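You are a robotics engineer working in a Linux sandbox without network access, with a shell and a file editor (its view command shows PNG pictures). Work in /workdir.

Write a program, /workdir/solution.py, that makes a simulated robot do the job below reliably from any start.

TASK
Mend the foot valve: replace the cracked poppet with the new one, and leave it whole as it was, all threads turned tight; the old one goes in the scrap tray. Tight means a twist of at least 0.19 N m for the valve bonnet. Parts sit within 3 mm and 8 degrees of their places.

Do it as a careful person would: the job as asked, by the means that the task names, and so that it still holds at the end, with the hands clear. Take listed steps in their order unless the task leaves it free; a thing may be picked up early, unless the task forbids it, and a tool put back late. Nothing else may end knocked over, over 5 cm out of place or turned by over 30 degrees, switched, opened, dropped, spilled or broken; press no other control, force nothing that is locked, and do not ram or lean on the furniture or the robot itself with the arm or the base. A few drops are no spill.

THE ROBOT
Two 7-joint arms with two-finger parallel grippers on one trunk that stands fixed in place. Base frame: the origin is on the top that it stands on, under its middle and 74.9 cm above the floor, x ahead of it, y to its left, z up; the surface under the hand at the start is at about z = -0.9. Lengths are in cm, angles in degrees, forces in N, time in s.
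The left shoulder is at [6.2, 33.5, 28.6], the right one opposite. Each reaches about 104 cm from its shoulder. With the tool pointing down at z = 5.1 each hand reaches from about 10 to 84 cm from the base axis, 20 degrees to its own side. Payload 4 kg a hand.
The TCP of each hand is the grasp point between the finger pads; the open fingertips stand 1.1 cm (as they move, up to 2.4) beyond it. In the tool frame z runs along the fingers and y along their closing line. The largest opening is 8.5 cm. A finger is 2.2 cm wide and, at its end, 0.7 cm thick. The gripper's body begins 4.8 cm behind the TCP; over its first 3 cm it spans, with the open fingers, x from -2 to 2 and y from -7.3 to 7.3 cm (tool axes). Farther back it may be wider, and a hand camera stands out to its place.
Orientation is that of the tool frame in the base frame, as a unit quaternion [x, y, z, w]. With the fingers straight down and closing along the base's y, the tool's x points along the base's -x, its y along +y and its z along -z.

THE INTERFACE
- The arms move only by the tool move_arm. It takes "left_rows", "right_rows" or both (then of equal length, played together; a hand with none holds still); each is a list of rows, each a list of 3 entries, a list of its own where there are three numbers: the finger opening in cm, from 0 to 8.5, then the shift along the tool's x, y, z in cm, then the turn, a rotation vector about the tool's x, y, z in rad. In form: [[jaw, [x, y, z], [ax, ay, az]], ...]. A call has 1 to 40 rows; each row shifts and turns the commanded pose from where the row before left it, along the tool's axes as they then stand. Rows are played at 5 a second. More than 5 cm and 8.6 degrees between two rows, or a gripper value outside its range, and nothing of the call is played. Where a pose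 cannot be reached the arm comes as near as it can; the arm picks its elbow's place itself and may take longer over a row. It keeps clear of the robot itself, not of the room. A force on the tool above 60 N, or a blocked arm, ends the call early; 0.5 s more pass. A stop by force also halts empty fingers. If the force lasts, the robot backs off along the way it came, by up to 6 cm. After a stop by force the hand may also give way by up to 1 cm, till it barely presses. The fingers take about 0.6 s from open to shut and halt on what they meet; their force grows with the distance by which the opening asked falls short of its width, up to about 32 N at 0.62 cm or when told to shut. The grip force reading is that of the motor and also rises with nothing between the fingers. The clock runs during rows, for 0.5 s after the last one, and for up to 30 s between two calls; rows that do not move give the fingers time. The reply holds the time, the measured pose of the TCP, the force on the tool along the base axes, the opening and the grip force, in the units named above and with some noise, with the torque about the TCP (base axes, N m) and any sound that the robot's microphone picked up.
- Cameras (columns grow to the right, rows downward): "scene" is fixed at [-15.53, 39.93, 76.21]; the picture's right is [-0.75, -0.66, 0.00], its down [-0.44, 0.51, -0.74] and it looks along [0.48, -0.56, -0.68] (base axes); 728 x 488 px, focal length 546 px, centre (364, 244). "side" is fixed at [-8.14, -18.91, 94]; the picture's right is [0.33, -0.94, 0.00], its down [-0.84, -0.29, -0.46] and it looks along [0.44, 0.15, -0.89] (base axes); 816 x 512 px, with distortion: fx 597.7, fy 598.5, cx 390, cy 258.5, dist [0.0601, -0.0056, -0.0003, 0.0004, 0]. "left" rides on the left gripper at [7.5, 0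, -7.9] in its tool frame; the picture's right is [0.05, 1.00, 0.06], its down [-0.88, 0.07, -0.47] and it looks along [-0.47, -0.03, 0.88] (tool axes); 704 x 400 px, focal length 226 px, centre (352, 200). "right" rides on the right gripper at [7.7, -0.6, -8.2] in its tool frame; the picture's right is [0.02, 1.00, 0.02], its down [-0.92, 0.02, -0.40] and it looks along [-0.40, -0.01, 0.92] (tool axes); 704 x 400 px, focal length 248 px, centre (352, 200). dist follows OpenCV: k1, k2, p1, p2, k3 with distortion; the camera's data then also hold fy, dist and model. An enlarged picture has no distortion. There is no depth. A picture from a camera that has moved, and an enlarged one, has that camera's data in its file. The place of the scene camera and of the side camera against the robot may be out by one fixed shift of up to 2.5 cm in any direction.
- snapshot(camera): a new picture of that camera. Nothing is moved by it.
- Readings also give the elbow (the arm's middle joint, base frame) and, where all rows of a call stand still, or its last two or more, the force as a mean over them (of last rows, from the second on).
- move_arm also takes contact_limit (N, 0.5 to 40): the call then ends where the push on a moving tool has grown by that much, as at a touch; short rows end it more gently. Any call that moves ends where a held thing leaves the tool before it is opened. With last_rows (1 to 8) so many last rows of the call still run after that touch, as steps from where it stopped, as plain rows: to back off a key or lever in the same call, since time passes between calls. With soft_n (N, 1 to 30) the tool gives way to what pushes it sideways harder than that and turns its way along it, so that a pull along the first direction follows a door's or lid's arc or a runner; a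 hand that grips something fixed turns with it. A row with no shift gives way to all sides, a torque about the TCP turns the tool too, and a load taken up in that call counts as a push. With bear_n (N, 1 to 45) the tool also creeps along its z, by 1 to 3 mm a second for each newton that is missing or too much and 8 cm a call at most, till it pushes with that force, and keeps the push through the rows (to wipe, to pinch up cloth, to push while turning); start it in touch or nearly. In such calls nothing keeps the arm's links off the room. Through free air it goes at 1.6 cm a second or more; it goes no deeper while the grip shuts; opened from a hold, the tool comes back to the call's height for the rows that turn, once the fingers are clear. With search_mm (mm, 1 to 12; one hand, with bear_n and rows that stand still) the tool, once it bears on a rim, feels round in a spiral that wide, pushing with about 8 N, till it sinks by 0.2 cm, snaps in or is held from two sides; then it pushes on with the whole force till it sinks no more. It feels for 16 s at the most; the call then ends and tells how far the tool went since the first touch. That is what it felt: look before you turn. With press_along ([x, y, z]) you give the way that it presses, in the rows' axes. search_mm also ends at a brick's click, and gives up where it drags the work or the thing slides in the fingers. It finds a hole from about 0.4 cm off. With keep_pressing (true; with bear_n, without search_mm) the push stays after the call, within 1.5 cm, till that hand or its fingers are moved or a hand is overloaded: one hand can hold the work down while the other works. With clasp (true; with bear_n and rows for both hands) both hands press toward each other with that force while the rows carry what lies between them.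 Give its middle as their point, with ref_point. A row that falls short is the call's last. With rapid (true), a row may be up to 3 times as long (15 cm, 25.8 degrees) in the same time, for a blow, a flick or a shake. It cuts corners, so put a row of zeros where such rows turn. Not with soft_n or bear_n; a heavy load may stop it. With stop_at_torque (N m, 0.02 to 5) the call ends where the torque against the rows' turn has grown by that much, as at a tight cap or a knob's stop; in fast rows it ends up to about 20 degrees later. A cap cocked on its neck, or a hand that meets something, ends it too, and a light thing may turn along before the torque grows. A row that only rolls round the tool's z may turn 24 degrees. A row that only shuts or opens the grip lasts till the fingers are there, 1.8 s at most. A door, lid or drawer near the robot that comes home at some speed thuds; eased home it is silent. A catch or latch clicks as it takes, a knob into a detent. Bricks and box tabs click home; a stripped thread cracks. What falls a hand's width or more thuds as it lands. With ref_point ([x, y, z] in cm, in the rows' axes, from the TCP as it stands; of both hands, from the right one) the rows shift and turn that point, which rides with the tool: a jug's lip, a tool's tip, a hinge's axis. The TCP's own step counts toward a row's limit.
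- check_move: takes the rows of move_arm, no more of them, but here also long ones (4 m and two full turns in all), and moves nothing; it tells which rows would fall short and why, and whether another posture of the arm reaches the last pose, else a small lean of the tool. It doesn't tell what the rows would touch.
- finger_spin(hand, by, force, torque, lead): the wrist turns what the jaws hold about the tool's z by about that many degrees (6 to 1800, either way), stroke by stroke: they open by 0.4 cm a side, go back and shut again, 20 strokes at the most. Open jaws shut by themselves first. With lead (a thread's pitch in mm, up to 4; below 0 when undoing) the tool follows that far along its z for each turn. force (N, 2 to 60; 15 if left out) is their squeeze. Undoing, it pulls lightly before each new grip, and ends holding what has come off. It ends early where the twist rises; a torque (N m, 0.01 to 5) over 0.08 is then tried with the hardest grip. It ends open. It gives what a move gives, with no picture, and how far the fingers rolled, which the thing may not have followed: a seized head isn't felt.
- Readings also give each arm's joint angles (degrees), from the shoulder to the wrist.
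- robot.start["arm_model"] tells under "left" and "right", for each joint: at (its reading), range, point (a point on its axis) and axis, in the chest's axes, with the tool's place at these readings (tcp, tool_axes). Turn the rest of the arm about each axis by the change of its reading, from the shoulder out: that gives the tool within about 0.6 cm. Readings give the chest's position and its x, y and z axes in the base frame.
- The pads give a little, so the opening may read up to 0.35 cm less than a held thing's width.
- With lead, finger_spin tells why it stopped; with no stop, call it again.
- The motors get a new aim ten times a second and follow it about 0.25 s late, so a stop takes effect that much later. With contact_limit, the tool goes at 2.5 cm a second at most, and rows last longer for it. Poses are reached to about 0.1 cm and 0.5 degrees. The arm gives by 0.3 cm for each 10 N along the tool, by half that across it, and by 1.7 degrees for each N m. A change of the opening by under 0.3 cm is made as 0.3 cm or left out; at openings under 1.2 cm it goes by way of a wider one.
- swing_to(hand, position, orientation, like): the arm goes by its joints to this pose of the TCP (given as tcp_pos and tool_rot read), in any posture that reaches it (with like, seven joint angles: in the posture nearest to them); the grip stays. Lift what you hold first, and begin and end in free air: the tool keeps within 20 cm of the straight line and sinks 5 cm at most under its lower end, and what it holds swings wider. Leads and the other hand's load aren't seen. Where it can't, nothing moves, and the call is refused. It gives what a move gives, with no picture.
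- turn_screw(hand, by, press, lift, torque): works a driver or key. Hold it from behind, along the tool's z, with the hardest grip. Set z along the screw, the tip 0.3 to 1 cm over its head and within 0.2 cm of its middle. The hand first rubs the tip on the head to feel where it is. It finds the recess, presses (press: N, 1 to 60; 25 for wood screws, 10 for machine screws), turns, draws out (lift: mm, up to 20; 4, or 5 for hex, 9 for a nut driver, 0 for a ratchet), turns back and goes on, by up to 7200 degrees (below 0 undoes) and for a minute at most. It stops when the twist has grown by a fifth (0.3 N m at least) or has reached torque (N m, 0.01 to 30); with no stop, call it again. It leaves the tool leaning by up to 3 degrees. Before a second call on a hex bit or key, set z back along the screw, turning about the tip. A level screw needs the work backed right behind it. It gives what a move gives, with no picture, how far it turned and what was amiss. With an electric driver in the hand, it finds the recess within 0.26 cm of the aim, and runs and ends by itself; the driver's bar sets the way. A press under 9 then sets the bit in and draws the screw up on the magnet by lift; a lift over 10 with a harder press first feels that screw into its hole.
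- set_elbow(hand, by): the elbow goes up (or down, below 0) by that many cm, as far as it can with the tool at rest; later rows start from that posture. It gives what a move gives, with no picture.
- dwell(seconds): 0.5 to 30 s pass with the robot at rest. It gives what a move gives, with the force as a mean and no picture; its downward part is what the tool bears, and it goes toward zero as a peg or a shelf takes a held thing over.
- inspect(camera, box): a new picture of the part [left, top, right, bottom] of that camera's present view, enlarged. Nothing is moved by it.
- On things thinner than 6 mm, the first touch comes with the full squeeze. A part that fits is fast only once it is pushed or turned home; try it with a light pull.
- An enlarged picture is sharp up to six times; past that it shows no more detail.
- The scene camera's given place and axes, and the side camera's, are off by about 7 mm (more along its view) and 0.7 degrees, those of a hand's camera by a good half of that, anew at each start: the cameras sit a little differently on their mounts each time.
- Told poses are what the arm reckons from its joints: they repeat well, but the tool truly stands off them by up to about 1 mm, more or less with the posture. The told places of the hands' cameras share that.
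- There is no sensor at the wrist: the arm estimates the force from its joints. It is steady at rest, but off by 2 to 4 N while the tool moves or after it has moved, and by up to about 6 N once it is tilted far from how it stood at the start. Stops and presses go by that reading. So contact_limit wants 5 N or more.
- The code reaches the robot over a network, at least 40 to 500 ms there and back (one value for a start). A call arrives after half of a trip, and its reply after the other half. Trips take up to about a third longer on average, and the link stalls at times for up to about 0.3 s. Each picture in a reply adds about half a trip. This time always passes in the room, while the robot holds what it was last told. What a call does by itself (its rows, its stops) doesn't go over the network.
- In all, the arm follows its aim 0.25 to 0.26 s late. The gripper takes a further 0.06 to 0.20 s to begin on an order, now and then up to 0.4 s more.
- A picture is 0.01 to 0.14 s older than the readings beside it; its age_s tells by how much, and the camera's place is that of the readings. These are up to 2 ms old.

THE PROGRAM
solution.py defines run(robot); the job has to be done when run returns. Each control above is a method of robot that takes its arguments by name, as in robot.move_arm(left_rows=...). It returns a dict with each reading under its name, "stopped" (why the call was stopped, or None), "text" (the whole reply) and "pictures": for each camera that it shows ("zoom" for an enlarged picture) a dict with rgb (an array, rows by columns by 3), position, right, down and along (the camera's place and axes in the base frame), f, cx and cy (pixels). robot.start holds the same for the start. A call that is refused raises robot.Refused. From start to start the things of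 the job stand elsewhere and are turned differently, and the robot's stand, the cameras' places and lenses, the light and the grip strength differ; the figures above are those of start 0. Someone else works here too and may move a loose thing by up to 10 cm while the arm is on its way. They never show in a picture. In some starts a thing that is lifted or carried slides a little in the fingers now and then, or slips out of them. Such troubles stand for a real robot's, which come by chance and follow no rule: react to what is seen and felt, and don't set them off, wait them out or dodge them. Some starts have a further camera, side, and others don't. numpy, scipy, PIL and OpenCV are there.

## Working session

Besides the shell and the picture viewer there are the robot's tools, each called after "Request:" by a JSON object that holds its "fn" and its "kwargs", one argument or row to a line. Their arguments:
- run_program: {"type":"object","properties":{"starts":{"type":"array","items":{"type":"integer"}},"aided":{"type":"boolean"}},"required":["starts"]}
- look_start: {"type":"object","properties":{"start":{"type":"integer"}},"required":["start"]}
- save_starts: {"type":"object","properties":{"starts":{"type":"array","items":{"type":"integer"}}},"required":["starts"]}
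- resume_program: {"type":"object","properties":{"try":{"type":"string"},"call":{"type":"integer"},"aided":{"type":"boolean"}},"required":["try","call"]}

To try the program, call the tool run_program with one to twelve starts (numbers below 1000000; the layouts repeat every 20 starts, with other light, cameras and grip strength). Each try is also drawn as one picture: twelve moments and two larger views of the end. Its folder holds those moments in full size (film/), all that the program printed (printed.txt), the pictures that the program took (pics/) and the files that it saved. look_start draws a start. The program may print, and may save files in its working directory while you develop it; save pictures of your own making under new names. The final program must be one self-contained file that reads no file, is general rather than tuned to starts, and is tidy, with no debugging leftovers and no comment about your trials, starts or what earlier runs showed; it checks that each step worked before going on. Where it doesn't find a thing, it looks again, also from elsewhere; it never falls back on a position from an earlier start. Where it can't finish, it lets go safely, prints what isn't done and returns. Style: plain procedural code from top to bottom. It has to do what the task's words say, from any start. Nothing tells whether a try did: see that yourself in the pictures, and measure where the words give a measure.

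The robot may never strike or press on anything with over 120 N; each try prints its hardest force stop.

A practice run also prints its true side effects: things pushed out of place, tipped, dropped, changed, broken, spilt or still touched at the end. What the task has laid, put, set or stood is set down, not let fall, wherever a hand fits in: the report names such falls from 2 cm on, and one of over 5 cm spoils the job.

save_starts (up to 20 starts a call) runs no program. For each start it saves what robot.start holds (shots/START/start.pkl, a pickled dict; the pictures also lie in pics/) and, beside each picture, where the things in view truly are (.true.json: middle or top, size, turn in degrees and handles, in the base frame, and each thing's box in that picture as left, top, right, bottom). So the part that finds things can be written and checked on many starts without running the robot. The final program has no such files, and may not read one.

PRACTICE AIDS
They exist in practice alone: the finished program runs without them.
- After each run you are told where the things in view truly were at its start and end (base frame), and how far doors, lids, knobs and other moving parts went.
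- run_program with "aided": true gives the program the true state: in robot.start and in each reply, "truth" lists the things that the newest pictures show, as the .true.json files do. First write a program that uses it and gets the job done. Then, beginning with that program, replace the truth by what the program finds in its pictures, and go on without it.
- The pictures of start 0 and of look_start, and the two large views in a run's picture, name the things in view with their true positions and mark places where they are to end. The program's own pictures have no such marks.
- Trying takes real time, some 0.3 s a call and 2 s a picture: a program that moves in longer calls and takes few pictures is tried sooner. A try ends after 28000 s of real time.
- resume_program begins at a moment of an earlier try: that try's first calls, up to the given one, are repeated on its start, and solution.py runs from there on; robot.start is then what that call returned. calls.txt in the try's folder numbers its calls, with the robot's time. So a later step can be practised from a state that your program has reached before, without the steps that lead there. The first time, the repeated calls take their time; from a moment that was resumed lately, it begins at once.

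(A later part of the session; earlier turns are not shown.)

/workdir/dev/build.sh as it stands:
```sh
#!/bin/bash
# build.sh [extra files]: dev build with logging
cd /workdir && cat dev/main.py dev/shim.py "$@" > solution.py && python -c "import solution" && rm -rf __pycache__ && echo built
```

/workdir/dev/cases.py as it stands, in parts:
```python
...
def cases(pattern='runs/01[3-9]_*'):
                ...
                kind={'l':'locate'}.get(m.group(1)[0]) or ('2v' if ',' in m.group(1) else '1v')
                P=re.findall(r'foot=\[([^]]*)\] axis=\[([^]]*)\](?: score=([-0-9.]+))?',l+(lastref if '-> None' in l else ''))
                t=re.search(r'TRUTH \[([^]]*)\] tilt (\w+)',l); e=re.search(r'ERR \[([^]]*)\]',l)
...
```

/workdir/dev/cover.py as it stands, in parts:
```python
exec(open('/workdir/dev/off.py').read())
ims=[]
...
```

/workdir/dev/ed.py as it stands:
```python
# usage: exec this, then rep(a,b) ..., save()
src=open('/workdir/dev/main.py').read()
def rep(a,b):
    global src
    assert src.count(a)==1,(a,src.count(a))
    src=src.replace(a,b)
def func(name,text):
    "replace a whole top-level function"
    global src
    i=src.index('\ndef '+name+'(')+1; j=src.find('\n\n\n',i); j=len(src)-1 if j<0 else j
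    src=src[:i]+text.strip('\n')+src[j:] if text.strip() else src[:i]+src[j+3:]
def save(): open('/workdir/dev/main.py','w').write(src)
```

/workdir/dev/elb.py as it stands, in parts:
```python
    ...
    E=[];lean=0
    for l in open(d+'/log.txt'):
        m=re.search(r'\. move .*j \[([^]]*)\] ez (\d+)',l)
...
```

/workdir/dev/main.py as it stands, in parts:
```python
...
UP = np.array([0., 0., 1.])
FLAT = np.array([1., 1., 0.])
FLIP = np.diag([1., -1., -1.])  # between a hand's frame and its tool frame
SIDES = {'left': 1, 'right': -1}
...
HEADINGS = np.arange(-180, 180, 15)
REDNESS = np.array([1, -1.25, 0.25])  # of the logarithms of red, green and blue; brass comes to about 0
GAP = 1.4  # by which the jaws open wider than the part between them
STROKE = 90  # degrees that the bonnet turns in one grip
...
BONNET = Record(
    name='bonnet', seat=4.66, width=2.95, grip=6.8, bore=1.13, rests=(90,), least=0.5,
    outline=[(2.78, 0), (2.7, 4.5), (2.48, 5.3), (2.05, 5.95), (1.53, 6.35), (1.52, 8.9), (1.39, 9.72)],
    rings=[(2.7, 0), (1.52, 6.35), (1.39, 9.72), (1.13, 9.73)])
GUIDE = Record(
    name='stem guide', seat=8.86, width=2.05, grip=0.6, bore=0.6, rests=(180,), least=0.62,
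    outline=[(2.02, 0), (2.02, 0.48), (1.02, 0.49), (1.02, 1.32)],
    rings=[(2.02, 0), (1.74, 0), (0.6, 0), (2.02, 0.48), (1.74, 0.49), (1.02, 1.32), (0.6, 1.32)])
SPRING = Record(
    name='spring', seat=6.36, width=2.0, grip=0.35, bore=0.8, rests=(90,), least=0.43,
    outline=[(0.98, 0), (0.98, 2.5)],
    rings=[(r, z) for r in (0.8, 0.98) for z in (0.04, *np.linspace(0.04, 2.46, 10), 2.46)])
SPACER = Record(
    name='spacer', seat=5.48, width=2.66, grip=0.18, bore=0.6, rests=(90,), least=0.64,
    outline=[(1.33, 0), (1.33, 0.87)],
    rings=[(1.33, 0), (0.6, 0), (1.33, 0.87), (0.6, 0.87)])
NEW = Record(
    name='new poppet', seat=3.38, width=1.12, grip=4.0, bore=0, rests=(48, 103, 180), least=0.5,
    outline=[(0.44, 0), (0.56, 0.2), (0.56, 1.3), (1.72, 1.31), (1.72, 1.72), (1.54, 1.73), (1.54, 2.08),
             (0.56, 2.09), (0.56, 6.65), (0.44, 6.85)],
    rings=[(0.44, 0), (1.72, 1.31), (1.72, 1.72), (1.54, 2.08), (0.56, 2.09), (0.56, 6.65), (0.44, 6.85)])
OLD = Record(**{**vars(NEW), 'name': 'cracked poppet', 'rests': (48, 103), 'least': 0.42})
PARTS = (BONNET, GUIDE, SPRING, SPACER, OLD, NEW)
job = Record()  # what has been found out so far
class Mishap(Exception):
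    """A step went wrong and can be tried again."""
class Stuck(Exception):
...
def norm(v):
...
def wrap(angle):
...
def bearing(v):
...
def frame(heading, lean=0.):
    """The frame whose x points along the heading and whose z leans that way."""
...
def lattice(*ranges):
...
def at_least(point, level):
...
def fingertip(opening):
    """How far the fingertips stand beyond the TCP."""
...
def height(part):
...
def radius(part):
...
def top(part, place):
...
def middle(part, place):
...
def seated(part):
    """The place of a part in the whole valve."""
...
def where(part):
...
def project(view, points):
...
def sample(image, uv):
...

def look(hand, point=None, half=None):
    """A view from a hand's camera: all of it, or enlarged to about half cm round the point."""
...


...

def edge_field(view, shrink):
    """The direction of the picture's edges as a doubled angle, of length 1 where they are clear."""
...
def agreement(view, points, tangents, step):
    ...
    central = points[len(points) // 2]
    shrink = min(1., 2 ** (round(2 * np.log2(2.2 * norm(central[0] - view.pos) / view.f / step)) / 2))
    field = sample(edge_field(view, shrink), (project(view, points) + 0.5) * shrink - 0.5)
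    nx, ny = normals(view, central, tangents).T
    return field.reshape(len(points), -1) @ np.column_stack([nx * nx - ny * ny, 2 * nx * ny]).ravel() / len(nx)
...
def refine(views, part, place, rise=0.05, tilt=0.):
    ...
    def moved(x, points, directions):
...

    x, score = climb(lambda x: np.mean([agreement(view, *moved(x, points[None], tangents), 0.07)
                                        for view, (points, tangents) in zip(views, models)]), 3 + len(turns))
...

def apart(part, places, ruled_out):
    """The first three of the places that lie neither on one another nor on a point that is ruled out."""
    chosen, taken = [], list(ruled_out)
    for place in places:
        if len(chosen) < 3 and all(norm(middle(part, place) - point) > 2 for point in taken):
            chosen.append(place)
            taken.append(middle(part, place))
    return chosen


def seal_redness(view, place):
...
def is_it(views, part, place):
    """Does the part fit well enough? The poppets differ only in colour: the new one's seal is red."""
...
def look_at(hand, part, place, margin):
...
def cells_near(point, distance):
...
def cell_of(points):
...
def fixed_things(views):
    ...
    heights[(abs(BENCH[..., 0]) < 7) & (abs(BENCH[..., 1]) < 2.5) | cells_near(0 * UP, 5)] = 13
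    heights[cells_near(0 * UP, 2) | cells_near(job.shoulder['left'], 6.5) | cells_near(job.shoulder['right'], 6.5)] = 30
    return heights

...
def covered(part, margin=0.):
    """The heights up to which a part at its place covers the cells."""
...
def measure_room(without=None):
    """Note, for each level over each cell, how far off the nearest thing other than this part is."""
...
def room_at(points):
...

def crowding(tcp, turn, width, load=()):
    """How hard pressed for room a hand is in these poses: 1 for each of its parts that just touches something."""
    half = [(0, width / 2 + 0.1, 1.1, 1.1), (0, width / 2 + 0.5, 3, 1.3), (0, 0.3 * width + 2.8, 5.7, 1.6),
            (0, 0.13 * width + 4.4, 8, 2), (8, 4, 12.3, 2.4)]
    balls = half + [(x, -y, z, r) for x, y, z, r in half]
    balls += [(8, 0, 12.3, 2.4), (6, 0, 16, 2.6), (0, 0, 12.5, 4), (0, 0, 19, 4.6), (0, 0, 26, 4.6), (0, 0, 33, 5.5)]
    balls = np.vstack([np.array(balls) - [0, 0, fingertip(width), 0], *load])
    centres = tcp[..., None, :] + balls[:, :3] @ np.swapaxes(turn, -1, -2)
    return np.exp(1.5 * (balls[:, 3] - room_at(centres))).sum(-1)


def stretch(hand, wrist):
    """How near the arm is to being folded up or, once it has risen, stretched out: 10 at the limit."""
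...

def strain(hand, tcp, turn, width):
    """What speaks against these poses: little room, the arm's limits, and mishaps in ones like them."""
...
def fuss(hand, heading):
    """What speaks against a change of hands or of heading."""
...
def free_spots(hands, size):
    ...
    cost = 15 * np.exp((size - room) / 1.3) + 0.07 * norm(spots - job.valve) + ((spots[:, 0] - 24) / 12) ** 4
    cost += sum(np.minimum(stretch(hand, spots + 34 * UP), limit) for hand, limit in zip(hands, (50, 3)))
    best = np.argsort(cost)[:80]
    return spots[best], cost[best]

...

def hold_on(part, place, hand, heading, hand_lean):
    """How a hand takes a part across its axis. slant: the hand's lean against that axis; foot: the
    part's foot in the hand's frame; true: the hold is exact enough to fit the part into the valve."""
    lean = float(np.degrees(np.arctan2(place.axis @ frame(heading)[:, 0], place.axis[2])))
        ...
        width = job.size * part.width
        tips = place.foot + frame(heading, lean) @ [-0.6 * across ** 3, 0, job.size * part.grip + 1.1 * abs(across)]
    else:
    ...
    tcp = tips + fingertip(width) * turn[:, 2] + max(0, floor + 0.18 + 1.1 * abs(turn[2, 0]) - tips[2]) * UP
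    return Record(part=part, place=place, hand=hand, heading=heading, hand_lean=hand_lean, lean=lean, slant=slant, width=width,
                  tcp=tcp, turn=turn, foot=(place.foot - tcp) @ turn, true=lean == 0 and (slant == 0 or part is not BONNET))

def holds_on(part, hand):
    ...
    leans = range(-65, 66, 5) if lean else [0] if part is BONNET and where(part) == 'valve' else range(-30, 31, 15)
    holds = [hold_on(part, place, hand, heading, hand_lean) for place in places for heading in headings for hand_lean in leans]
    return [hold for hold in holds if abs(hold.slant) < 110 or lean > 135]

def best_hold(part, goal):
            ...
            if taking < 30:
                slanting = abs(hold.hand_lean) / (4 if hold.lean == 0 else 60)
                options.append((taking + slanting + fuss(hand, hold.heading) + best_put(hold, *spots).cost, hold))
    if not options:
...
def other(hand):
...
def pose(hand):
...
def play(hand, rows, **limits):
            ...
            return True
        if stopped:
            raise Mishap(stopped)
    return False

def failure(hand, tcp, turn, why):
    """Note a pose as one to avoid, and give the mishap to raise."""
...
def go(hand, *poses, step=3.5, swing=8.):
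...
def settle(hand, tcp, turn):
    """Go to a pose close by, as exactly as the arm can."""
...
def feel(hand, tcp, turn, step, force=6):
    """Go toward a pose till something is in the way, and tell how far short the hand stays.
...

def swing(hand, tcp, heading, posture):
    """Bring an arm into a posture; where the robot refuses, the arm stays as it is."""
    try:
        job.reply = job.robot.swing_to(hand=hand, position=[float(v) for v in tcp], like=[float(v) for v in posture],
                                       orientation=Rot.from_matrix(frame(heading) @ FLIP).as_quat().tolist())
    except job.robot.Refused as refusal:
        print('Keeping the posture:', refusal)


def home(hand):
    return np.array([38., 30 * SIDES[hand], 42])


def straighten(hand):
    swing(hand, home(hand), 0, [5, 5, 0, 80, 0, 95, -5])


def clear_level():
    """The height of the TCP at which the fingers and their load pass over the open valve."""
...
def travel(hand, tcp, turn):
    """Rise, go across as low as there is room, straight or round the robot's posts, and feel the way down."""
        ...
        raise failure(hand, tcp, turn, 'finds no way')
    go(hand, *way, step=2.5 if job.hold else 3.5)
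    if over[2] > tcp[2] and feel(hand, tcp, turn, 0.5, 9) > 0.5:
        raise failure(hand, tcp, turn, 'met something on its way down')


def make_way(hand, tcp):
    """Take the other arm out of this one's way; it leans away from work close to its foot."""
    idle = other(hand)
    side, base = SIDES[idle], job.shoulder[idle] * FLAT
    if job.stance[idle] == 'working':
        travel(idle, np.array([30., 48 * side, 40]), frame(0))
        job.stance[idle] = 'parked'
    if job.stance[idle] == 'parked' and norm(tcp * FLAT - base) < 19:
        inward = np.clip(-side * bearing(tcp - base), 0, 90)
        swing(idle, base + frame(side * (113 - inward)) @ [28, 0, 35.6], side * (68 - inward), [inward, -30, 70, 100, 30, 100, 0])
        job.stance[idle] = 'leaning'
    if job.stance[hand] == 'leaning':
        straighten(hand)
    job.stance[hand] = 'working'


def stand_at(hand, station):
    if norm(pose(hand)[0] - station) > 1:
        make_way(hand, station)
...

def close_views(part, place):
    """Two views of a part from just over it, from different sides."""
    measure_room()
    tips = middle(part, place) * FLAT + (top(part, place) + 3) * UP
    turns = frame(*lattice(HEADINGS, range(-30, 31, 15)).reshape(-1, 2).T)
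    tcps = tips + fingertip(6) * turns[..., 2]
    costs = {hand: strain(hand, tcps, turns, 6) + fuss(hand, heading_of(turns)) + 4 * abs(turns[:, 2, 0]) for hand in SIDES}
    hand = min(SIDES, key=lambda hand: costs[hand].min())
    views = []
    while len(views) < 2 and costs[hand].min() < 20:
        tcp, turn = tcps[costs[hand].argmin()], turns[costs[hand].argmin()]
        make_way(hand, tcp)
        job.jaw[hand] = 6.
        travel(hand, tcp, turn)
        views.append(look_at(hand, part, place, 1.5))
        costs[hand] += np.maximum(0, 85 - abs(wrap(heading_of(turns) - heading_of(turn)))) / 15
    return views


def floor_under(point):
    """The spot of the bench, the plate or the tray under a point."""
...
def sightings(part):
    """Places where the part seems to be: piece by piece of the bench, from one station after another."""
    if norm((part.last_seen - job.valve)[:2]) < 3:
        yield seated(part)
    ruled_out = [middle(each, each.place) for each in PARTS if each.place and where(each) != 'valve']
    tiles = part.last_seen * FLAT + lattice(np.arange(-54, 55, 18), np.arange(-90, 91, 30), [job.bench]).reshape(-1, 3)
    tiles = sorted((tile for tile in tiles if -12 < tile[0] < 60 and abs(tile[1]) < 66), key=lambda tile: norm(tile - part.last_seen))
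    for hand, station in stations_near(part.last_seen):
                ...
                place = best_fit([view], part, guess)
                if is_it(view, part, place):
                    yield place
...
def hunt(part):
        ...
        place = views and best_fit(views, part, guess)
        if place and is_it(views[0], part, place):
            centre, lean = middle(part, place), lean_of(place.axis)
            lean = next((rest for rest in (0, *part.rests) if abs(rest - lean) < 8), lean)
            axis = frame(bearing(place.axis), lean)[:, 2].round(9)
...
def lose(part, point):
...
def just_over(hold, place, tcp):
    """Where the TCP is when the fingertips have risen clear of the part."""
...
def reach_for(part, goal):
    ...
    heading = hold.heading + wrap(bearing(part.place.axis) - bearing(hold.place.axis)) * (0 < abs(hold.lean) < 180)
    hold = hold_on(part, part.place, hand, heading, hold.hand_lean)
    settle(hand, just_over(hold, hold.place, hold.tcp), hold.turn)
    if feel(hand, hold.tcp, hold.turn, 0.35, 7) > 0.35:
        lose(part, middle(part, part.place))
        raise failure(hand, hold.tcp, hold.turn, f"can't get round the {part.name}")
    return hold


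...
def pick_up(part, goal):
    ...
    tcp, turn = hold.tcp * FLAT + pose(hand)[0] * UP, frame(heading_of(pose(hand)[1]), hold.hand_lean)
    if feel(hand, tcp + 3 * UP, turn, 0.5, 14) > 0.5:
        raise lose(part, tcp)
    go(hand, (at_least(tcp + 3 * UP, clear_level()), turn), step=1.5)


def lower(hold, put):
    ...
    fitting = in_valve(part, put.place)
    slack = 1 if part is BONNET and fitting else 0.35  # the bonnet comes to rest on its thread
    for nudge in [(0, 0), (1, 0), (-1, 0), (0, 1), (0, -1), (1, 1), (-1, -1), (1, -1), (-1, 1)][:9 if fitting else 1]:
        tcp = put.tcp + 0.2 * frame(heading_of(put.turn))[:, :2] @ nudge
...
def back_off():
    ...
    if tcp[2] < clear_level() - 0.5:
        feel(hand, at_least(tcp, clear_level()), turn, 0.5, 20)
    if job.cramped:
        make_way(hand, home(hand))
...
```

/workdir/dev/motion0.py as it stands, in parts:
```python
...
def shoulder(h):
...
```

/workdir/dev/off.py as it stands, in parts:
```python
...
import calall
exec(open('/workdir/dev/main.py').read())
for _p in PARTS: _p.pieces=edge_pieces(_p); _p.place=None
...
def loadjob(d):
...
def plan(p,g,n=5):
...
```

```bash
cd /workdir && cat > /tmp/e3.py <<'E'
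exec(open('/workdir/dev/ed.py').read())
func('edge_field','''
def edge_field(view, fine, coarse):
    """The direction of the picture's edges as a doubled angle, of length 1 where they are clear.

    They are found with the picture shrunk by the factor fine, and pooled as if shrunk by coarse.
    """
    if (fine, coarse) not in view.fields:
        tone = shrunk(view.tone, fine)
        gx, gy = cv2.Sobel(tone, -1, 1, 0) / 8, cv2.Sobel(tone, -1, 0, 1) / 8
        tensor = np.dstack([(gx * gx - gy * gy).sum(2), 2 * (gx * gy).sum(2), (gx * gx + gy * gy).sum(2)])
        tensor = cv2.GaussianBlur(shrunk(tensor, coarse / fine), (0, 0), 0.7)
        view.fields[fine, coarse] = tensor[..., :2] / np.sqrt((tensor[..., 2:] + 1e-9) * (tensor[..., 2:] + 0.1 ** 2))
    return view.fields[fine, coarse]
''')
rep('''def look(hand, point=None''','''def shrunk(image, factor):
    return cv2.resize(image, None, fx=factor, fy=factor, interpolation=cv2.INTER_AREA)


def look(hand, point=None''')
rep('''    shrink = min(1., 2 ** (round(2 * np.log2(2.2 * norm(central[0] - view.pos) / view.f / step)) / 2))
    field = sample(edge_field(view, shrink), (project(view, points) + 0.5) * shrink - 0.5)
''','''    pixel = norm(central[0] - view.pos) / view.f
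    fine, coarse = (min(1., 2 ** (round(2 * np.log2(2.2 * pixel / length)) / 2)) for length in (FINEST, step))
    field = sample(edge_field(view, fine, coarse), (project(view, points) + 0.5) * coarse - 0.5)
''')
rep("*moved(x, points[None], tangents), 0.07)","*moved(x, points[None], tangents), FINEST)")
rep("GAP = 1.4 ","FINEST = 0.07  # the smallest detail that is looked for in a picture\nGAP = 1.4 ")
func('apart','''
def apart(part, places, ruled_out):
    """The first four of the places that lie neither on one another nor on a point that is ruled out."""
    chosen, taken = [], list(ruled_out)
    for place in places:
        if len(chosen) < 4 and all(norm(middle(part, place) - point) > 2 for point in taken):
            chosen.append(place)
            taken.append(middle(part, place))
    return chosen
''')
func('crowding','''
def crowding(tcp, turn, width, load=()):
    """How hard pressed for room a hand is in these poses: 1 for each of its parts that just touches something."""
    finger = [(0, width / 2 + 0.1, 1.1, 1.1), (0, width / 2 + 0.5, 3, 1.3), (0, 0.3 * width + 2.8, 5.7, 1.6), (0, 0.13 * width + 4.4, 8, 2)]
    body = [(0, 0, 12.5, 4.8), (0, 0, 19, 5.4), (0, 0, 26, 5.4), (0, 0, 33, 6)]
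    camera = [(8, -4, 12.3, 3.2), (8, 0, 12.3, 3.2), (8, 4, 12.3, 3.2), (6, 0, 16, 3.4)]
    line_of_sight = [(2.3, 0, 4.3, 0.5), (3.4, 0, 6.5, 0.5), (4.6, 0, 8.6, 0.5)]
    balls = np.array(finger + [(x, -y, z, r) for x, y, z, r in finger] + body + camera + line_of_sight)
    balls = np.vstack([balls - [0, 0, fingertip(width), 0], *load])
    centres = tcp[..., None, :] + balls[:, :3] @ np.swapaxes(turn, -1, -2)
    return np.exp(1.5 * (balls[:, 3] - room_at(centres))).sum(-1)
''')
rep('''    cost += sum(np.minimum(stretch(hand, spots + 34 * UP), limit) for hand, limit in zip(hands, (50, 3)))
''','''    cost += sum(np.minimum(stretch(hand, spots + 34 * UP), limit) for hand, limit in zip(hands, (50, 3)))
    cost += 2 * at_foot_of(other(hands[0]), spots)
''')
rep('''def strain(hand, tcp, turn, width):''','''def at_foot_of(hand, point):
    return norm((point - job.shoulder[hand])[..., :2]) < 19


def strain(hand, tcp, turn, width):''')
# holds with an offset
rep('''def hold_on(part, place, hand, heading, hand_lean):
    """How a hand takes a part across its axis. slant: the hand's lean against that axis; foot: the
    part's foot in the hand's frame; true: the hold is exact enough to fit the part into the valve."""''',
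'''def hold_on(part, place, hand, heading, hand_lean, offset=0.):
    """How a hand takes a part across its axis, with the middle of its pads offset along the heading.

    slant: the hand's lean against that axis; foot: the part's foot in the hand's frame; true: the hold
    is exact enough to fit the part into the valve.
    """''')
rep("@ [-0.6 * across ** 3, 0,","@ [offset - 0.6 * across ** 3, 0,")
rep('''    return Record(part=part, place=place, hand=hand, heading=heading, hand_lean=hand_lean, lean=lean, slant=slant, width=width,
                  tcp=tcp, turn=turn, foot=(place.foot - tcp) @ turn, true=lean == 0 and (slant == 0 or part is not BONNET))''',
'''    return Record(part=part, place=place, hand=hand, heading=heading, hand_lean=hand_lean, offset=offset, lean=lean,
                  slant=slant, width=width, tcp=tcp, turn=turn, foot=(place.foot - tcp) @ turn,
                  true=lean == 0 and offset == 0 and (slant == 0 or part is not BONNET))''')
rep('''    holds = [hold_on(part, place, hand, heading, hand_lean) for place in places for heading in headings for hand_lean in leans]
''','''    offsets = [0] if lean or room_at(middle(part, part.place) * FLAT, 1) > 2.5 or where(part) == 'valve' else [0, -0.6, 0.6]
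    holds = [hold_on(part, place, hand, *way) for place in places for way in lattice(headings, leans, offsets).reshape(-1, 3)]
'''.replace("room_at(middle(part, part.place) * FLAT, 1)","job.room[cell_of(part.place.foot)][0]"))
rep("slanting = abs(hold.hand_lean) / (4 if hold.lean == 0 else 60)\n                options.append((taking + slanting +",
    "askew = abs(hold.hand_lean) / (4 if hold.lean == 0 else 60) + abs(hold.offset)\n                options.append((taking + askew +")
# motion
rep('''        if stopped:
            raise Mishap(stopped)
''','''        if stopped:
            raise Mishap(stopped)
''')
func('swing','''
def swing(hand, tcp, heading, posture):
    """Bring an arm into a posture; where the robot refuses, the arm stays as it is."""
    try:
        job.reply = job.robot.swing_to(hand=hand, position=[float(v) for v in tcp], like=[float(v) for v in posture],
                                       orientation=Rot.from_matrix(frame(heading) @ FLIP).as_quat().tolist())
    except job.robot.Refused as refusal:
        print('Keeping the posture:', refusal)


def lift_elbow(hand):
    """Keep the arm's links high over the things on the bench."""
    try:
        if job.reply[hand + '_elbow'][2] < 45:
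            job.reply = job.robot.set_elbow(hand=hand, by=15)
    except job.robot.Refused as refusal:
        print('Keeping the elbow:', refusal)
''')
rep('''    go(hand, *way, step=2.5 if job.hold else 3.5)
    if over[2] > tcp[2] and feel(hand, tcp, turn, 0.5, 9) > 0.5:
''','''    go(hand, *way, step=2.5 if job.hold else 3.5)
    lift_elbow(hand)
    if over[2] > tcp[2] and feel(hand, tcp, turn, 0.5, 9) > 0.5 or 'leant on' in job.reply['text']:
''')
func('make_way','''
def make_way(hand, tcp):
    """Take the other arm out of this one's way; it leans away from work close to its foot."""
    idle = other(hand)
    side, base = SIDES[idle], job.shoulder[idle] * FLAT
    if job.stance[idle] == 'working':
        travel(idle, np.array([30., 48 * side, 40]), frame(0))
        job.stance[idle] = 'parked'
    if job.stance[hand] == 'leaning':
        straighten(hand)
    job.stance[hand] = 'working'
    inward = np.clip(-side * bearing(tcp - base), 0, 90)
    if at_foot_of(idle, tcp) and (job.stance[idle] == 'parked' or abs(inward - job.inward) > 15):
        if job.stance[idle] == 'leaning':
            travel(hand, home(hand), frame(0))
        swing(idle, base + frame(side * (113 - inward)) @ [28, 0, 35.6], side * (68 - inward), [inward, -30, 70, 100, 30, 100, 0])
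        job.stance[idle], job.inward = 'leaning', inward
''')
func('close_views','''
def close_views(part, place):
    """Two views of a part from different sides, from as close as there is room; none if it is out of reach."""
    measure_room()
    headings, leans, backs = lattice(HEADINGS, range(-30, 31, 15), [0, 6, 12, 20]).reshape(-1, 3).T
    turns = frame(headings, leans)
    tcps = middle(part, place) * FLAT + (top(part, place) + 3) * UP + (fingertip(6) + backs[:, None]) * turns[..., 2]
    price = 2 * crowding(tcps, turns, 6) + abs(leans) / 15 + 0.3 * backs
    costs = {hand: price + strain(hand, tcps, turns, 6) + fuss(hand, headings) for hand in SIDES}
    hand = min(SIDES, key=lambda hand: costs[hand].min())
    first = costs[hand].argmin()
    second = np.argmin(costs[hand] + np.maximum(0, 85 - abs(wrap(headings - headings[first]))) / 15)
    views = []
    for choice in (first, second) if costs[hand][first] < 15 else ():
        make_way(hand, tcps[first])
        job.jaw[hand] = 6.
        travel(hand, tcps[choice], turns[choice])
        views.append(look_at(hand, part, place, 1.5))
    return views
''')
rep('''    if norm((part.last_seen - job.valve)[:2]) < 3:
        yield seated(part)
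''','''    if norm((part.last_seen - job.valve)[:2]) < 3:
        if part in (GUIDE, SPRING, SPACER):  # it may hang on the tip of the poppet's stem
            yield Record(foot=seated(NEW).foot + (height(NEW) - 1) * UP, axis=UP)
        yield seated(part)
''')
rep("if is_it(view, part, place):","if is_it([view], part, place):")
rep("if place and is_it(views[0], part, place):","if place and is_it(views, part, place):")
rep("if abs(rest - lean) < 8), lean)","if abs(rest - lean) < max(8, 45 / max(height(part), 2 * radius(part)))), lean)")
rep('''    hold = hold_on(part, part.place, hand, heading, hold.hand_lean)
    settle(hand, just_over(hold, hold.place, hold.tcp), hold.turn)
    if feel(hand, hold.tcp, hold.turn, 0.35, 7) > 0.35:
        lose(part, middle(part, part.place))
        raise failure(hand, hold.tcp, hold.turn, f"can't get round the {part.name}")
    return hold
''','''    hold = hold_on(part, part.place, hand, heading, hold.hand_lean, hold.offset)
    settle(hand, just_over(hold, hold.place, hold.tcp), hold.turn)
    short = feel(hand, hold.tcp, hold.turn, 0.35, 7)
    if short > (0.35 if where(part) == 'valve' else min(1, 0.45 * (top(part, part.place) - job.bench))):
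        lose(part, middle(part, part.place))
        raise failure(hand, hold.tcp, hold.turn, f"can't get round the {part.name}")
    if short > 0.35:  # a finger rests on something beside it
        hold.tcp, hold.true = pose(hand)[0] + 0.15 * UP, False
        go(hand, (hold.tcp, hold.turn))
    return hold
''')
rep('''    if feel(hand, tcp + 3 * UP, turn, 0.5, 14) > 0.5:
        raise lose(part, tcp)
''','''    if feel(hand, tcp + 3 * UP, turn, 0.5, 14) > 0.5:
        feel(hand, tcp, turn, 0.3)
        lose(part, tcp)
        raise failure(hand, tcp, turn, f"can't lift the {part.name}")
''')
rep('''    slack = 1 if part is BONNET and fitting else 0.35  # the bonnet comes to rest on its thread
''','''    slack = 1.3 if not fitting else 1.15 if part is BONNET else 0.35  # the bonnet comes to rest on its thread
''')
rep('''        feel(hand, at_least(tcp, clear_level()), turn, 0.5, 20)
''','''        homeward = Rot.from_rotvec(0.07 * job.cramped * frame(bearing(home(hand) - tcp))[:, 1]).as_matrix()
        feel(hand, at_least(tcp, clear_level()), homeward @ turn, 0.5, 20)
''')
save()
E
python /tmp/e3.py && python dev/early.py runs/01[56]_* | cut -c1-260 | head -30
```

```text
015_start101 bonB-0.03 steB-0.03 sprB-0.03 spaB-0.03 craT-0.01 newV+0.04 spaV+0.05(3) sprV-0.03(3) steV-0.03 bonV+0.73(3) hunts 1
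015_start103 bonB-0.07 steB+0.03 sprB+0.01 spaB-0.03 craT-0.06 newV+0.02 spaV-0.06(3) sprV-0.05(3) steV-0.05 bonV+0.62(3) hunts 1
015_start104 bonB-0.01 steB+0.00 sprB-0.04 spaB-0.04 craT-0.05 newV+0.06 spaV-0.04(3) sprV+0.00 steV-0.05(7) bonV+0.85(3) hunts 1
015_start107 bonB-0.05 steB+0.03 sprB-0.02 spaB-0.03 craT+0.28!! newV+0.05 spaV+0.04(3) sprV+0.05 steV+0.00 bonV+0.74(3) hunts 1
015_start108 bonB+0.07 steB+0.06 spaB-0.09 craT-0.01 newV+0.06 spaV+0.06(3) sprV+0.00 steV+0.07 bonV+0.85(3) hunts 2
015_start110 bonB-0.15 steB-0.02 sprB-0.03 spaB-0.02 craT-0.01 newV-0.11 newV-0.08 newV+0.05 spaV+0.02(3) sprV-0.06(3) steV-0.15 bonV+0.68(3) hunts 1
015_start111 bonB-0.01 steB+0.01 sprB+0.00 spaB-0.07 craT-0.07 newV+0.09 spaV-0.03(3) sprV-0.02(3) steV-0.02 bonV+0.81(3) hunts 1
015_start114 bonB+0.01 steB+0.07 sprB-0.14 spaB-0.07 craT+0.02 newV+0.10 spaV+0.10(3) sprV+0.00(3) steV+0.03 bonV+0.76(3) hunts 1
015_start115 bonB-0.03 steB+0.00 sprB-0.06 spaB-0.04 craT+0.00 newV+0.17 spaV+0.07(3) sprV+0.02 steV+0.13 bonV+0.68(3) hunts 1
015_start117 bonB-0.11 steB-0.01 sprB+0.00 spaB-0.09 craT-0.07 newV-0.02 spaV-0.01(3) sprV-0.06 steV-0.07(3) bonV+0.89(3) hunts 1
015_start118 bonB-0.04 steB-0.04 sprB-0.02 spaB-0.10 craT-0.03 newV+0.01 spaV-0.01(7) sprV-0.03 steV-0.06 bonV+0.87(3) hunts 1
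015_start119 bonB-0.04 steB-0.01 sprB-0.05 spaB-0.02 craT-0.03 newV+0.03 spaV+0.02(3) sprV+0.06(3) steV+0.02 bonV+0.76(3) hunts 1
016_start200 spaB+0.00 hunts 5
016_start201 bonB+0.00 steB-0.04 newV+0.00 newV-0.05 newV+0.01 spaV-0.05(3) sprV+0.44!! sprV+0.48!! sprV+0.41!! sprV+0.52!! sprV+0.52!! sprV-0.02(3) steV-0.07 bonV+0.61(3) hunts 8
016_start202 hunts 1
016_start203 bonB+0.06 steB-0.09 sprB-0.02 newV+0.04 spaV+0.04(3) sprV-0.12(3) steV-0.03 bonV+0.67(3) hunts 5
016_start204 bonB+0.27!! craT-0.05 newV+0.03 spaV-0.06(3) sprV-0.10 sprV+0.04 steV-0.02 bonV+0.03!! bonV+0.76(3) hunts 11
016_start205 bonB-0.02 sprB-0.01 craT-0.05 newV+0.10 spaV+0.05(3) sprV-0.08 sprV-0.02(3) steV+0.00 bonV+0.84(3) hunts 9
016_start206 bonB-0.04 craT-0.07 newV-0.02 spaV+0.07(4) hunts 10
016_start207 bonB-0.01 steB-0.04 sprB-0.04 craT+0.10 newV-0.09 newV+0.06 hunts 9
016_start208 bonB+0.19 hunts 5
016_start209 hunts 14
```

```bash
cd /workdir && cat > /tmp/e4.py <<'E'
exec(open('/workdir/dev/ed.py').read())
rep('''    slack = 1.3 if not fitting else 1.15 if part is BONNET else 0.35  # the bonnet comes to rest on its thread
''','''    slack = 1.15 if (part is BONNET if fitting else not hold.true) else 0.35  # the bonnet comes to rest on its thread
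''')
rep('''    cost += 2 * at_foot_of(other(hands[0]), spots)
''','''    cost += 2 * at_foot_of(other(hands[0]), spots) + sum(2 * (norm((spots - tcp)[:, :2]) < 5) for tcp, _ in job.failed[hands[0]])
''')
save()
E
python /tmp/e4.py; cat > /tmp/p1.py <<'E'
import sys
src=open('/workdir/dev/off.py').read().replace('dev/main.py','dev/'+sys.argv[1]); exec(src)
import re
for d in sys.argv[2:]:
    loadjob(d); print(d)
    for p in PARTS: p.place=seated(p)
    l=[l for l in open(d+'/log.txt') if 'best_fit [view, view] new poppet' in l][0]
    f,a=[np.array([float(x) for x in s.split()]) for s in re.findall(r'foot=\[([^]]*)\] axis=\[([^]]*)\]',l)[1]]
    NEW.place=Record(foot=f,axis=UP if a[2]>0.9 else frame(bearing(a),103)[:,2])
    job.clutter = np.where(covered(NEW, 1) > 0, 0, job.clutter)
    for p,g in [(p,'bench') for p in (BONNET,GUIDE,SPRING,SPACER)]+[(OLD,'tray')]+[(p,'valve') for p in (NEW,SPACER,SPRING,GUIDE,BONNET)]:
        if p in (BONNET,NEW,OLD,SPACER): plan(p,g)
        else:
            import io,contextlib
            with contextlib.redirect_stdout(io.StringIO()): plan(p,g)
E
export OMP_NUM_THREADS=1; time python /tmp/p1.py main.py runs/014_start2 runs/014_start13 runs/015_start110 runs/015_start114 runs/015_start115 runs/016_start206 runs/014_start9 runs/016_start200 2>&1 | sed -E 's/ +/ /g; s/\[ ?-?0\. -?0\. 1\. ?\]//'
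```

```text
runs/014_start2
 bonnet:left h-45 l0 s0 tcp[22.87 6.6 13.71] (0.2) > h-45 (2.8) [ 25.5 -25.5 -0.27] 
 spacer:left h-90 l0 s0 tcp[22.87 6.6 7.84] (2.0) > h-90 (3.9) [31.5 19.5 -0.27] 
 cracked poppet:right h15 l0 s0 tcp[22.87 6.6 9.63] (0.1) > h15 (1.9) [19. 31. 0.13] 
 new poppet:right h30 l0.0 s0 tcp[19.42 12.04 6.99] (0.2) > h30 (0.1) [22.87 6.6 3.16] 
 spacer:right h90 l0 s0 tcp[31.5 19.5 2.28] (1.6) > h90 (2.0) [22.87 6.6 5.3 ] 
 bonnet:left h-75 l0 s0 tcp[ 25.5 -25.5 8.98] (0.1) > h-75 (0.2) [22.87 6.6 4.46] 
runs/014_start13
 bonnet:left h-45 l0 s0 tcp[19.41 8.71 13.92] (0.2) > h-45 (2.1) [ 22.5 -18. -0.06] 
 spacer:left h-90 l0 s0 tcp[19.41 8.71 8.05] (2.5) > h-90 (3.0) [30. 6. -0.06] 
 cracked poppet:right h15 l0 s0 tcp[19.41 8.71 9.84] (0.1) > h15 (1.0) [22. 30. 0.34] 
 new poppet:right h15 l0.0 s0 tcp[10.37 2.4 6.46] (0.6) > h15 (0.1) [19.41 8.71 3.37] 
 spacer:right h75 l0 s0 tcp[30. 6. 2.49] (1.6) > h75 (2.1) [19.41 8.71 5.51] 
 bonnet:left h-75 l0 s0 tcp[ 22.5 -18. 9.19] (0.0) > h-75 (0.2) [19.41 8.71 4.67] 
runs/015_start110
 bonnet:left h-45 l0 s0 tcp[21.42 3.46 13.77] (0.3) > h-45 (1.7) [ 27. -13.5 -0.43] 
 spacer:left h-120 l0 s0 tcp[21.42 3.46 7.79] (2.3) > h-120 (4.3) [ 31.5 -21. -0.43] 
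 cracked poppet:right h15 l0 s0 tcp[21.42 3.46 9.62] (0.1) > h15 (0.5) [27. 26. -0.03] 
 new poppet:left h-38 l5.0 s108 tcp[ 4.07 -8.47 2.27] (2.4) > h-90 (43.1) [31.5 -4.95 1.71] [-0. 0.97 -0.22]
 new poppet:left h-90 l-55.0 s48 tcp[31.5 1.8 2.04] (2.8) > h-105 (28.4) [33. 7.5 -0.43] 
 new poppet:left h-120 l0 s0 tcp[33. 7.5 6.12] (0.6) > h-120 (0.1) [21.42 3.46 3.07] 
 spacer:left h-120 l0 s0 tcp[ 31.5 -21. 2.12] (1.8) > h-120 (2.3) [21.42 3.46 5.25] 
 bonnet:left h-90 l0 s0 tcp[ 27. -13.5 8.95] (0.1) > h-90 (0.4) [21.42 3.46 4.4 ] 
runs/015_start114
 bonnet:right h60 l0 s0 tcp[25.26 -3.79 13.19] (0.1) > h60 (2.0) [15. 9. -0.78] 
 spacer:right h90 l0 s0 tcp[25.26 -3.79 7.32] (1.7) > h90 (4.5) [33. 7.5 -0.78] 
 cracked poppet:right h90 l0 s0 tcp[25.26 -3.79 9.12] (0.1) > h90 (0.3) [28. 20. -0.38] 
 new poppet:left h30 l15 s15 tcp[ 12.93 -26.37 5.91] (1.6) > h30 (0.3) [25.26 -3.79 2.65] 
 spacer:left h-90 l0 s0 tcp[33. 7.5 1.76] (1.8) > h-90 (1.7) [25.26 -3.79 4.78] 
 bonnet:left h-90 l0 s0 tcp[15. 9. 8.46] (0.9) > h-90 (0.3) [25.26 -3.79 3.95] 
runs/015_start115
 bonnet:left h-45 l0 s0 tcp[ 18.11 -13.17 13.27] (0.3) > h-45 (2.3) [28.5 -3. -0.76] 
 spacer:left h-90 l0 s0 tcp[ 18.11 -13.17 7.38] (2.0) > h-90 (4.3) [ 30. -10.5 -0.76] 
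 cracked poppet:left h-90 l0 s0 tcp[ 18.11 -13.17 9.18] (0.1) > h-90 (1.0) [21. 10. -0.36] 
 new poppet:left h-90 l0.0 s0 tcp[17.88 -6.3 6.63] (0.0) > h-90 (0.1) [ 18.11 -13.17 2.69] 
 spacer:left h-90 l0 s0 tcp[ 30. -10.5 1.79] (1.4) > h-90 (2.0) [ 18.11 -13.17 4.83] 
 bonnet:left h-90 l0 s0 tcp[28.5 -3. 8.52] (0.2) > h-90 (0.2) [ 18.11 -13.17 4. ] 
runs/016_start206
 bonnet:left h-45 l0 s0 tcp[14.28 4.13 13.03] (0.4) > h-45 (1.4) [28.5 -1.5 -0.61] 
 spacer:left h-90 l0 s0 tcp[14.28 4.13 7.34] (1.9) > h-90 (3.9) [ 24. -25.5 -0.61] 
 cracked poppet:left h-90 l0 s0 tcp[14.28 4.13 9.07] (0.2) > h-90 (2.8) [30. 23. -0.21] 
 new poppet:right h30 l0.0 s0 tcp[ 4.71 10.63 5.94] (0.2) > h30 (0.1) [14.28 4.13 2.72] 
 spacer:left h-90 l0 s0 tcp[ 24. -25.5 1.94] (1.6) > h-90 (1.9) [14.28 4.13 4.79] 
 bonnet:left h-75 l0 s0 tcp[28.5 -1.5 8.44] (0.1) > h-75 (0.3) [14.28 4.13 3.98] 
runs/014_start9
 bonnet:left h30 l0 s0 tcp[ 15.18 -26.41 13.54] (8.9) > h0 (3.9) [28.5 12. -0.55] 
 spacer:left h0 l15 s15 tcp[ 15.78 -26.41 7.82] (1.8) > h0 (5.7) [ 9. -13.5 -0.55] 
 cracked poppet:left h0 l15 s15 tcp[ 15.8 -26.41 9.63] (0.4) > h0 (0.3) [20. -5. -0.15] 
 new poppet:left h45 l15 s15 tcp[ 24.37 -22.49 6.29] (1.3) > h15 (0.8) [ 15.18 -26.41 2.92] 
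 spacer:left h0 l15 s15 tcp[ 9.6 -13.5 2.2] (1.2) > h0 (1.8) [ 15.18 -26.41 5.07] 
 bonnet:left h0 l0 s0 tcp[28.5 12. 8.76] (0.4) > h30 (9.2) [ 15.18 -26.41 4.23] 
runs/016_start200
 bonnet:left h-45 l0 s0 tcp[23.51 -7.68 12.87] (0.3) > h-45 (1.7) [ 22.5 -22.5 -0.88] 
 spacer:left h-45 l0 s0 tcp[23.51 -7.68 7.12] (1.9) > h-75 (5.1) [13.5 -4.5 -0.88] 
 cracked poppet:left h-75 l0 s0 tcp[23.51 -7.68 8.88] (0.1) > h-75 (2.0) [22. 12. -0.48] 
 new poppet:left h-90 l0.0 s0 tcp[31.77 0.11 5.64] (0.8) > h-90 (0.1) [23.51 -7.68 2.49] 
 spacer:left h-75 l0 s0 tcp[13.5 -4.5 1.67] (1.5) > h-45 (2.3) [23.51 -7.68 4.58] 
 bonnet:left h-45 l0 s0 tcp[ 22.5 -22.5 8.23] (0.2) > h-45 (0.3) [23.51 -7.68 3.76] 
real	1m22.298s
user	1m16.135s
sys	0m4.111s
```

```bash
cd /workdir && cat > /tmp/e5.py <<'E'
exec(open('/workdir/dev/ed.py').read())
rep('''    heights[cells_near(0 * UP, 2) | cells_near(job.shoulder['left'], 6.5) | cells_near(job.shoulder['right'], 6.5)] = 30
''','''    heights[cells_near(0 * UP, 2)] = 30
    for shoulder in job.shoulder.values():
        heights[cells_near(shoulder, 6.5)] = 3
        heights[cells_near(shoulder, 5.6)] = 30
''')
save()
E
python /tmp/e5.py; export OMP_NUM_THREADS=1; time python /tmp/p1.py main.py runs/014_start9 runs/014_start16 runs/015_start114 2>&1 | sed -E 's/ +/ /g; s/\[ ?-?0\. -?0\. 1\. ?\]//'; cp /tmp/p1.py dev/plans.py; dev/build.sh dev/faults.py
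```

```text
runs/014_start9
 bonnet:left h30 l0 s0 tcp[ 15.18 -26.41 13.54] (8.9) > h0 (3.9) [28.5 12. -0.55] 
 spacer:left h0 l15 s15 tcp[ 15.78 -26.41 7.82] (1.8) > h0 (5.7) [ 9. -13.5 -0.55] 
 cracked poppet:left h0 l15 s15 tcp[ 15.8 -26.41 9.63] (0.4) > h0 (0.3) [20. -5. -0.15] 
 new poppet:left h45 l15 s15 tcp[ 24.37 -22.49 6.29] (1.3) > h15 (0.8) [ 15.18 -26.41 2.92] 
 spacer:left h0 l15 s15 tcp[ 9.6 -13.5 2.2] (1.2) > h0 (1.8) [ 15.18 -26.41 5.07] 
 bonnet:left h0 l0 s0 tcp[28.5 12. 8.76] (0.4) > h30 (9.2) [ 15.18 -26.41 4.23] 
runs/014_start16
 bonnet:left h-30 l0 s0 tcp[ 17.71 -19.65 13.92] (0.5) > h-60 (3.7) [33. 9. -0.05] 
 spacer:left h-75 l0 s0 tcp[ 17.71 -19.65 8.06] (2.1) > h-90 (4.8) [ 27. -28.5 -0.05] 
 cracked poppet:left h-60 l0 s0 tcp[ 17.71 -19.65 9.85] (0.1) > h-60 (0.2) [20. 3. 0.35] 
 new poppet:left h-45 l0 s0 tcp[ 9.09 -14.24 6.37] (0.1) > h-45 (0.1) [ 17.71 -19.65 3.38] 
 spacer:left h-75 l0 s0 tcp[ 27. -28.5 2.5] (2.2) > h-75 (2.1) [ 17.71 -19.65 5.52] 
 bonnet:left h-60 l0 s0 tcp[33. 9. 9.19] (0.3) > h-30 (0.9) [ 17.71 -19.65 4.68] 
runs/015_start114
 bonnet:right h60 l0 s0 tcp[25.26 -3.79 13.19] (0.1) > h60 (2.0) [15. 9. -0.78] 
 spacer:right h90 l0 s0 tcp[25.26 -3.79 7.32] (1.7) > h90 (4.5) [33. 7.5 -0.78] 
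 cracked poppet:right h90 l0 s0 tcp[25.26 -3.79 9.12] (0.1) > h90 (0.3) [28. 20. -0.38] 
 new poppet:left h30 l15 s15 tcp[ 12.93 -26.37 5.91] (1.6) > h30 (0.3) [25.26 -3.79 2.65] 
 spacer:left h-90 l0 s0 tcp[33. 7.5 1.76] (1.8) > h-90 (1.7) [25.26 -3.79 4.78] 
 bonnet:left h-90 l0 s0 tcp[15. 9. 8.46] (0.9) > h-90 (0.3) [25.26 -3.79 3.95] 
built
real	0m28.220s
user	0m26.177s
sys	0m1.528s
```

```bash
cd /workdir && sed -i 's/^    loadjob(d); print(d)/    loadjob(d); print(d)\n    for sh in job.shoulder.values(): job.fixed[cells_near(sh,7.5)]=0; job.fixed[cells_near(sh,6.5)]=3; job.fixed[cells_near(sh,5.6)]=30/' dev/plans.py; export OMP_NUM_THREADS=1; python dev/plans.py main.py runs/014_start9 2>&1 | sed -E 's/ +/ /g; s/\[ ?-?0\. -?0\. 1\. ?\]//'; grep best_hold runs/014_start9/log.txt | sed -E 's/ +/ /g' | cut -c1-150
```

```text
runs/014_start9
 bonnet:left h15 l0 s0 tcp[ 15.18 -26.41 13.54] (5.3) > h0 (3.7) [28.5 12. -0.55] 
 spacer:left h0 l0 s0 tcp[ 15.18 -26.41 7.61] (4.3) > h-60 (6.0) [ 24. -16.5 -0.55] 
 cracked poppet:left h0 l0 s0 tcp[ 15.18 -26.41 9.43] (2.1) > h0 (0.4) [21. -5. -0.15] 
 new poppet:left h15 l0 s0 tcp[ 23.94 -22.92 6.09] (0.8) > h15 (2.2) [ 15.18 -26.41 2.92] 
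 spacer:left h0 l0 s0 tcp[ 24. -16.5 2. ] (2.2) > h0 (4.3) [ 15.18 -26.41 5.07] 
 bonnet:left h0 l0 s0 tcp[28.5 12. 8.76] (0.4) > h30 (5.4) [ 15.18 -26.41 4.23] 
 147.7 = best_hold bonnet bench -> hold(left h30 l0 s0 tcp[ 15.29 -26.31 13.54] foot[ 0. 0. -9.31]) cpu 0.5 strain 4.9
 323.7 = best_hold stem guide bench -> hold(left h0 l0 s0 tcp[ 15.29 -26.31 11.54] foot[ 0. 0. -3.01]) cpu 0.6 strain 2.5
 361.5 = best_hold spring bench -> hold(left h0 l0 s0 tcp[ 15.29 -26.31 8.73] foot[ 0. 0. -2.75]) cpu 0.6 strain 4.2
 398.5 = best_hold spacer bench -> hold(left h0 l0 s0 tcp[ 15.29 -26.31 7.61] foot[ 0. 0. -2.54]) cpu 0.6 strain 3.2
 436.6 = best_hold cracked poppet tray -> hold(left h0 l0 s0 tcp[ 15.29 -26.31 9.43] foot[ 0. 0. -6.51]) cpu 0.8 strain 1.6
 478.3 = best_hold new poppet valve -> hold(left h15 l0 s0 tcp[ 23.96 -22.93 5.96] foot[ 0. 0. -6.51]) cpu 0.8 strain 1.0
 512.4 = best_hold spacer valve -> hold(left h15 l0 s0 tcp[ 24.01 -16.59 1.98] foot[ 0. 0. -2.54]) cpu 0.9 strain 2.3
 552.0 = best_hold spring valve -> hold(left h-75 l0 s0 tcp[ 28.55 -18.14 2.21] foot[ 0. 0. -2.75]) cpu 0.8 strain 1.3
 592.6 = best_hold stem guide valve -> hold(left h0 l0 s0 tcp[34.52 1.4 2.46] foot[ 0. 0. -3.01]) cpu 0.9 strain 0.9
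 631.9 = best_hold bonnet valve -> hold(left h0 l0 s0 tcp[28.46 10.51 8.76] foot[ 0. 0. -9.31]) cpu 1.1 strain 0.4
 672.1 = best_hold bonnet valve -> hold(left h30 l0 s0 tcp[ 15.31 -26.33 14.16] foot[ 0. 0. -9.31]) cpu 0.1 strain 4.8
```

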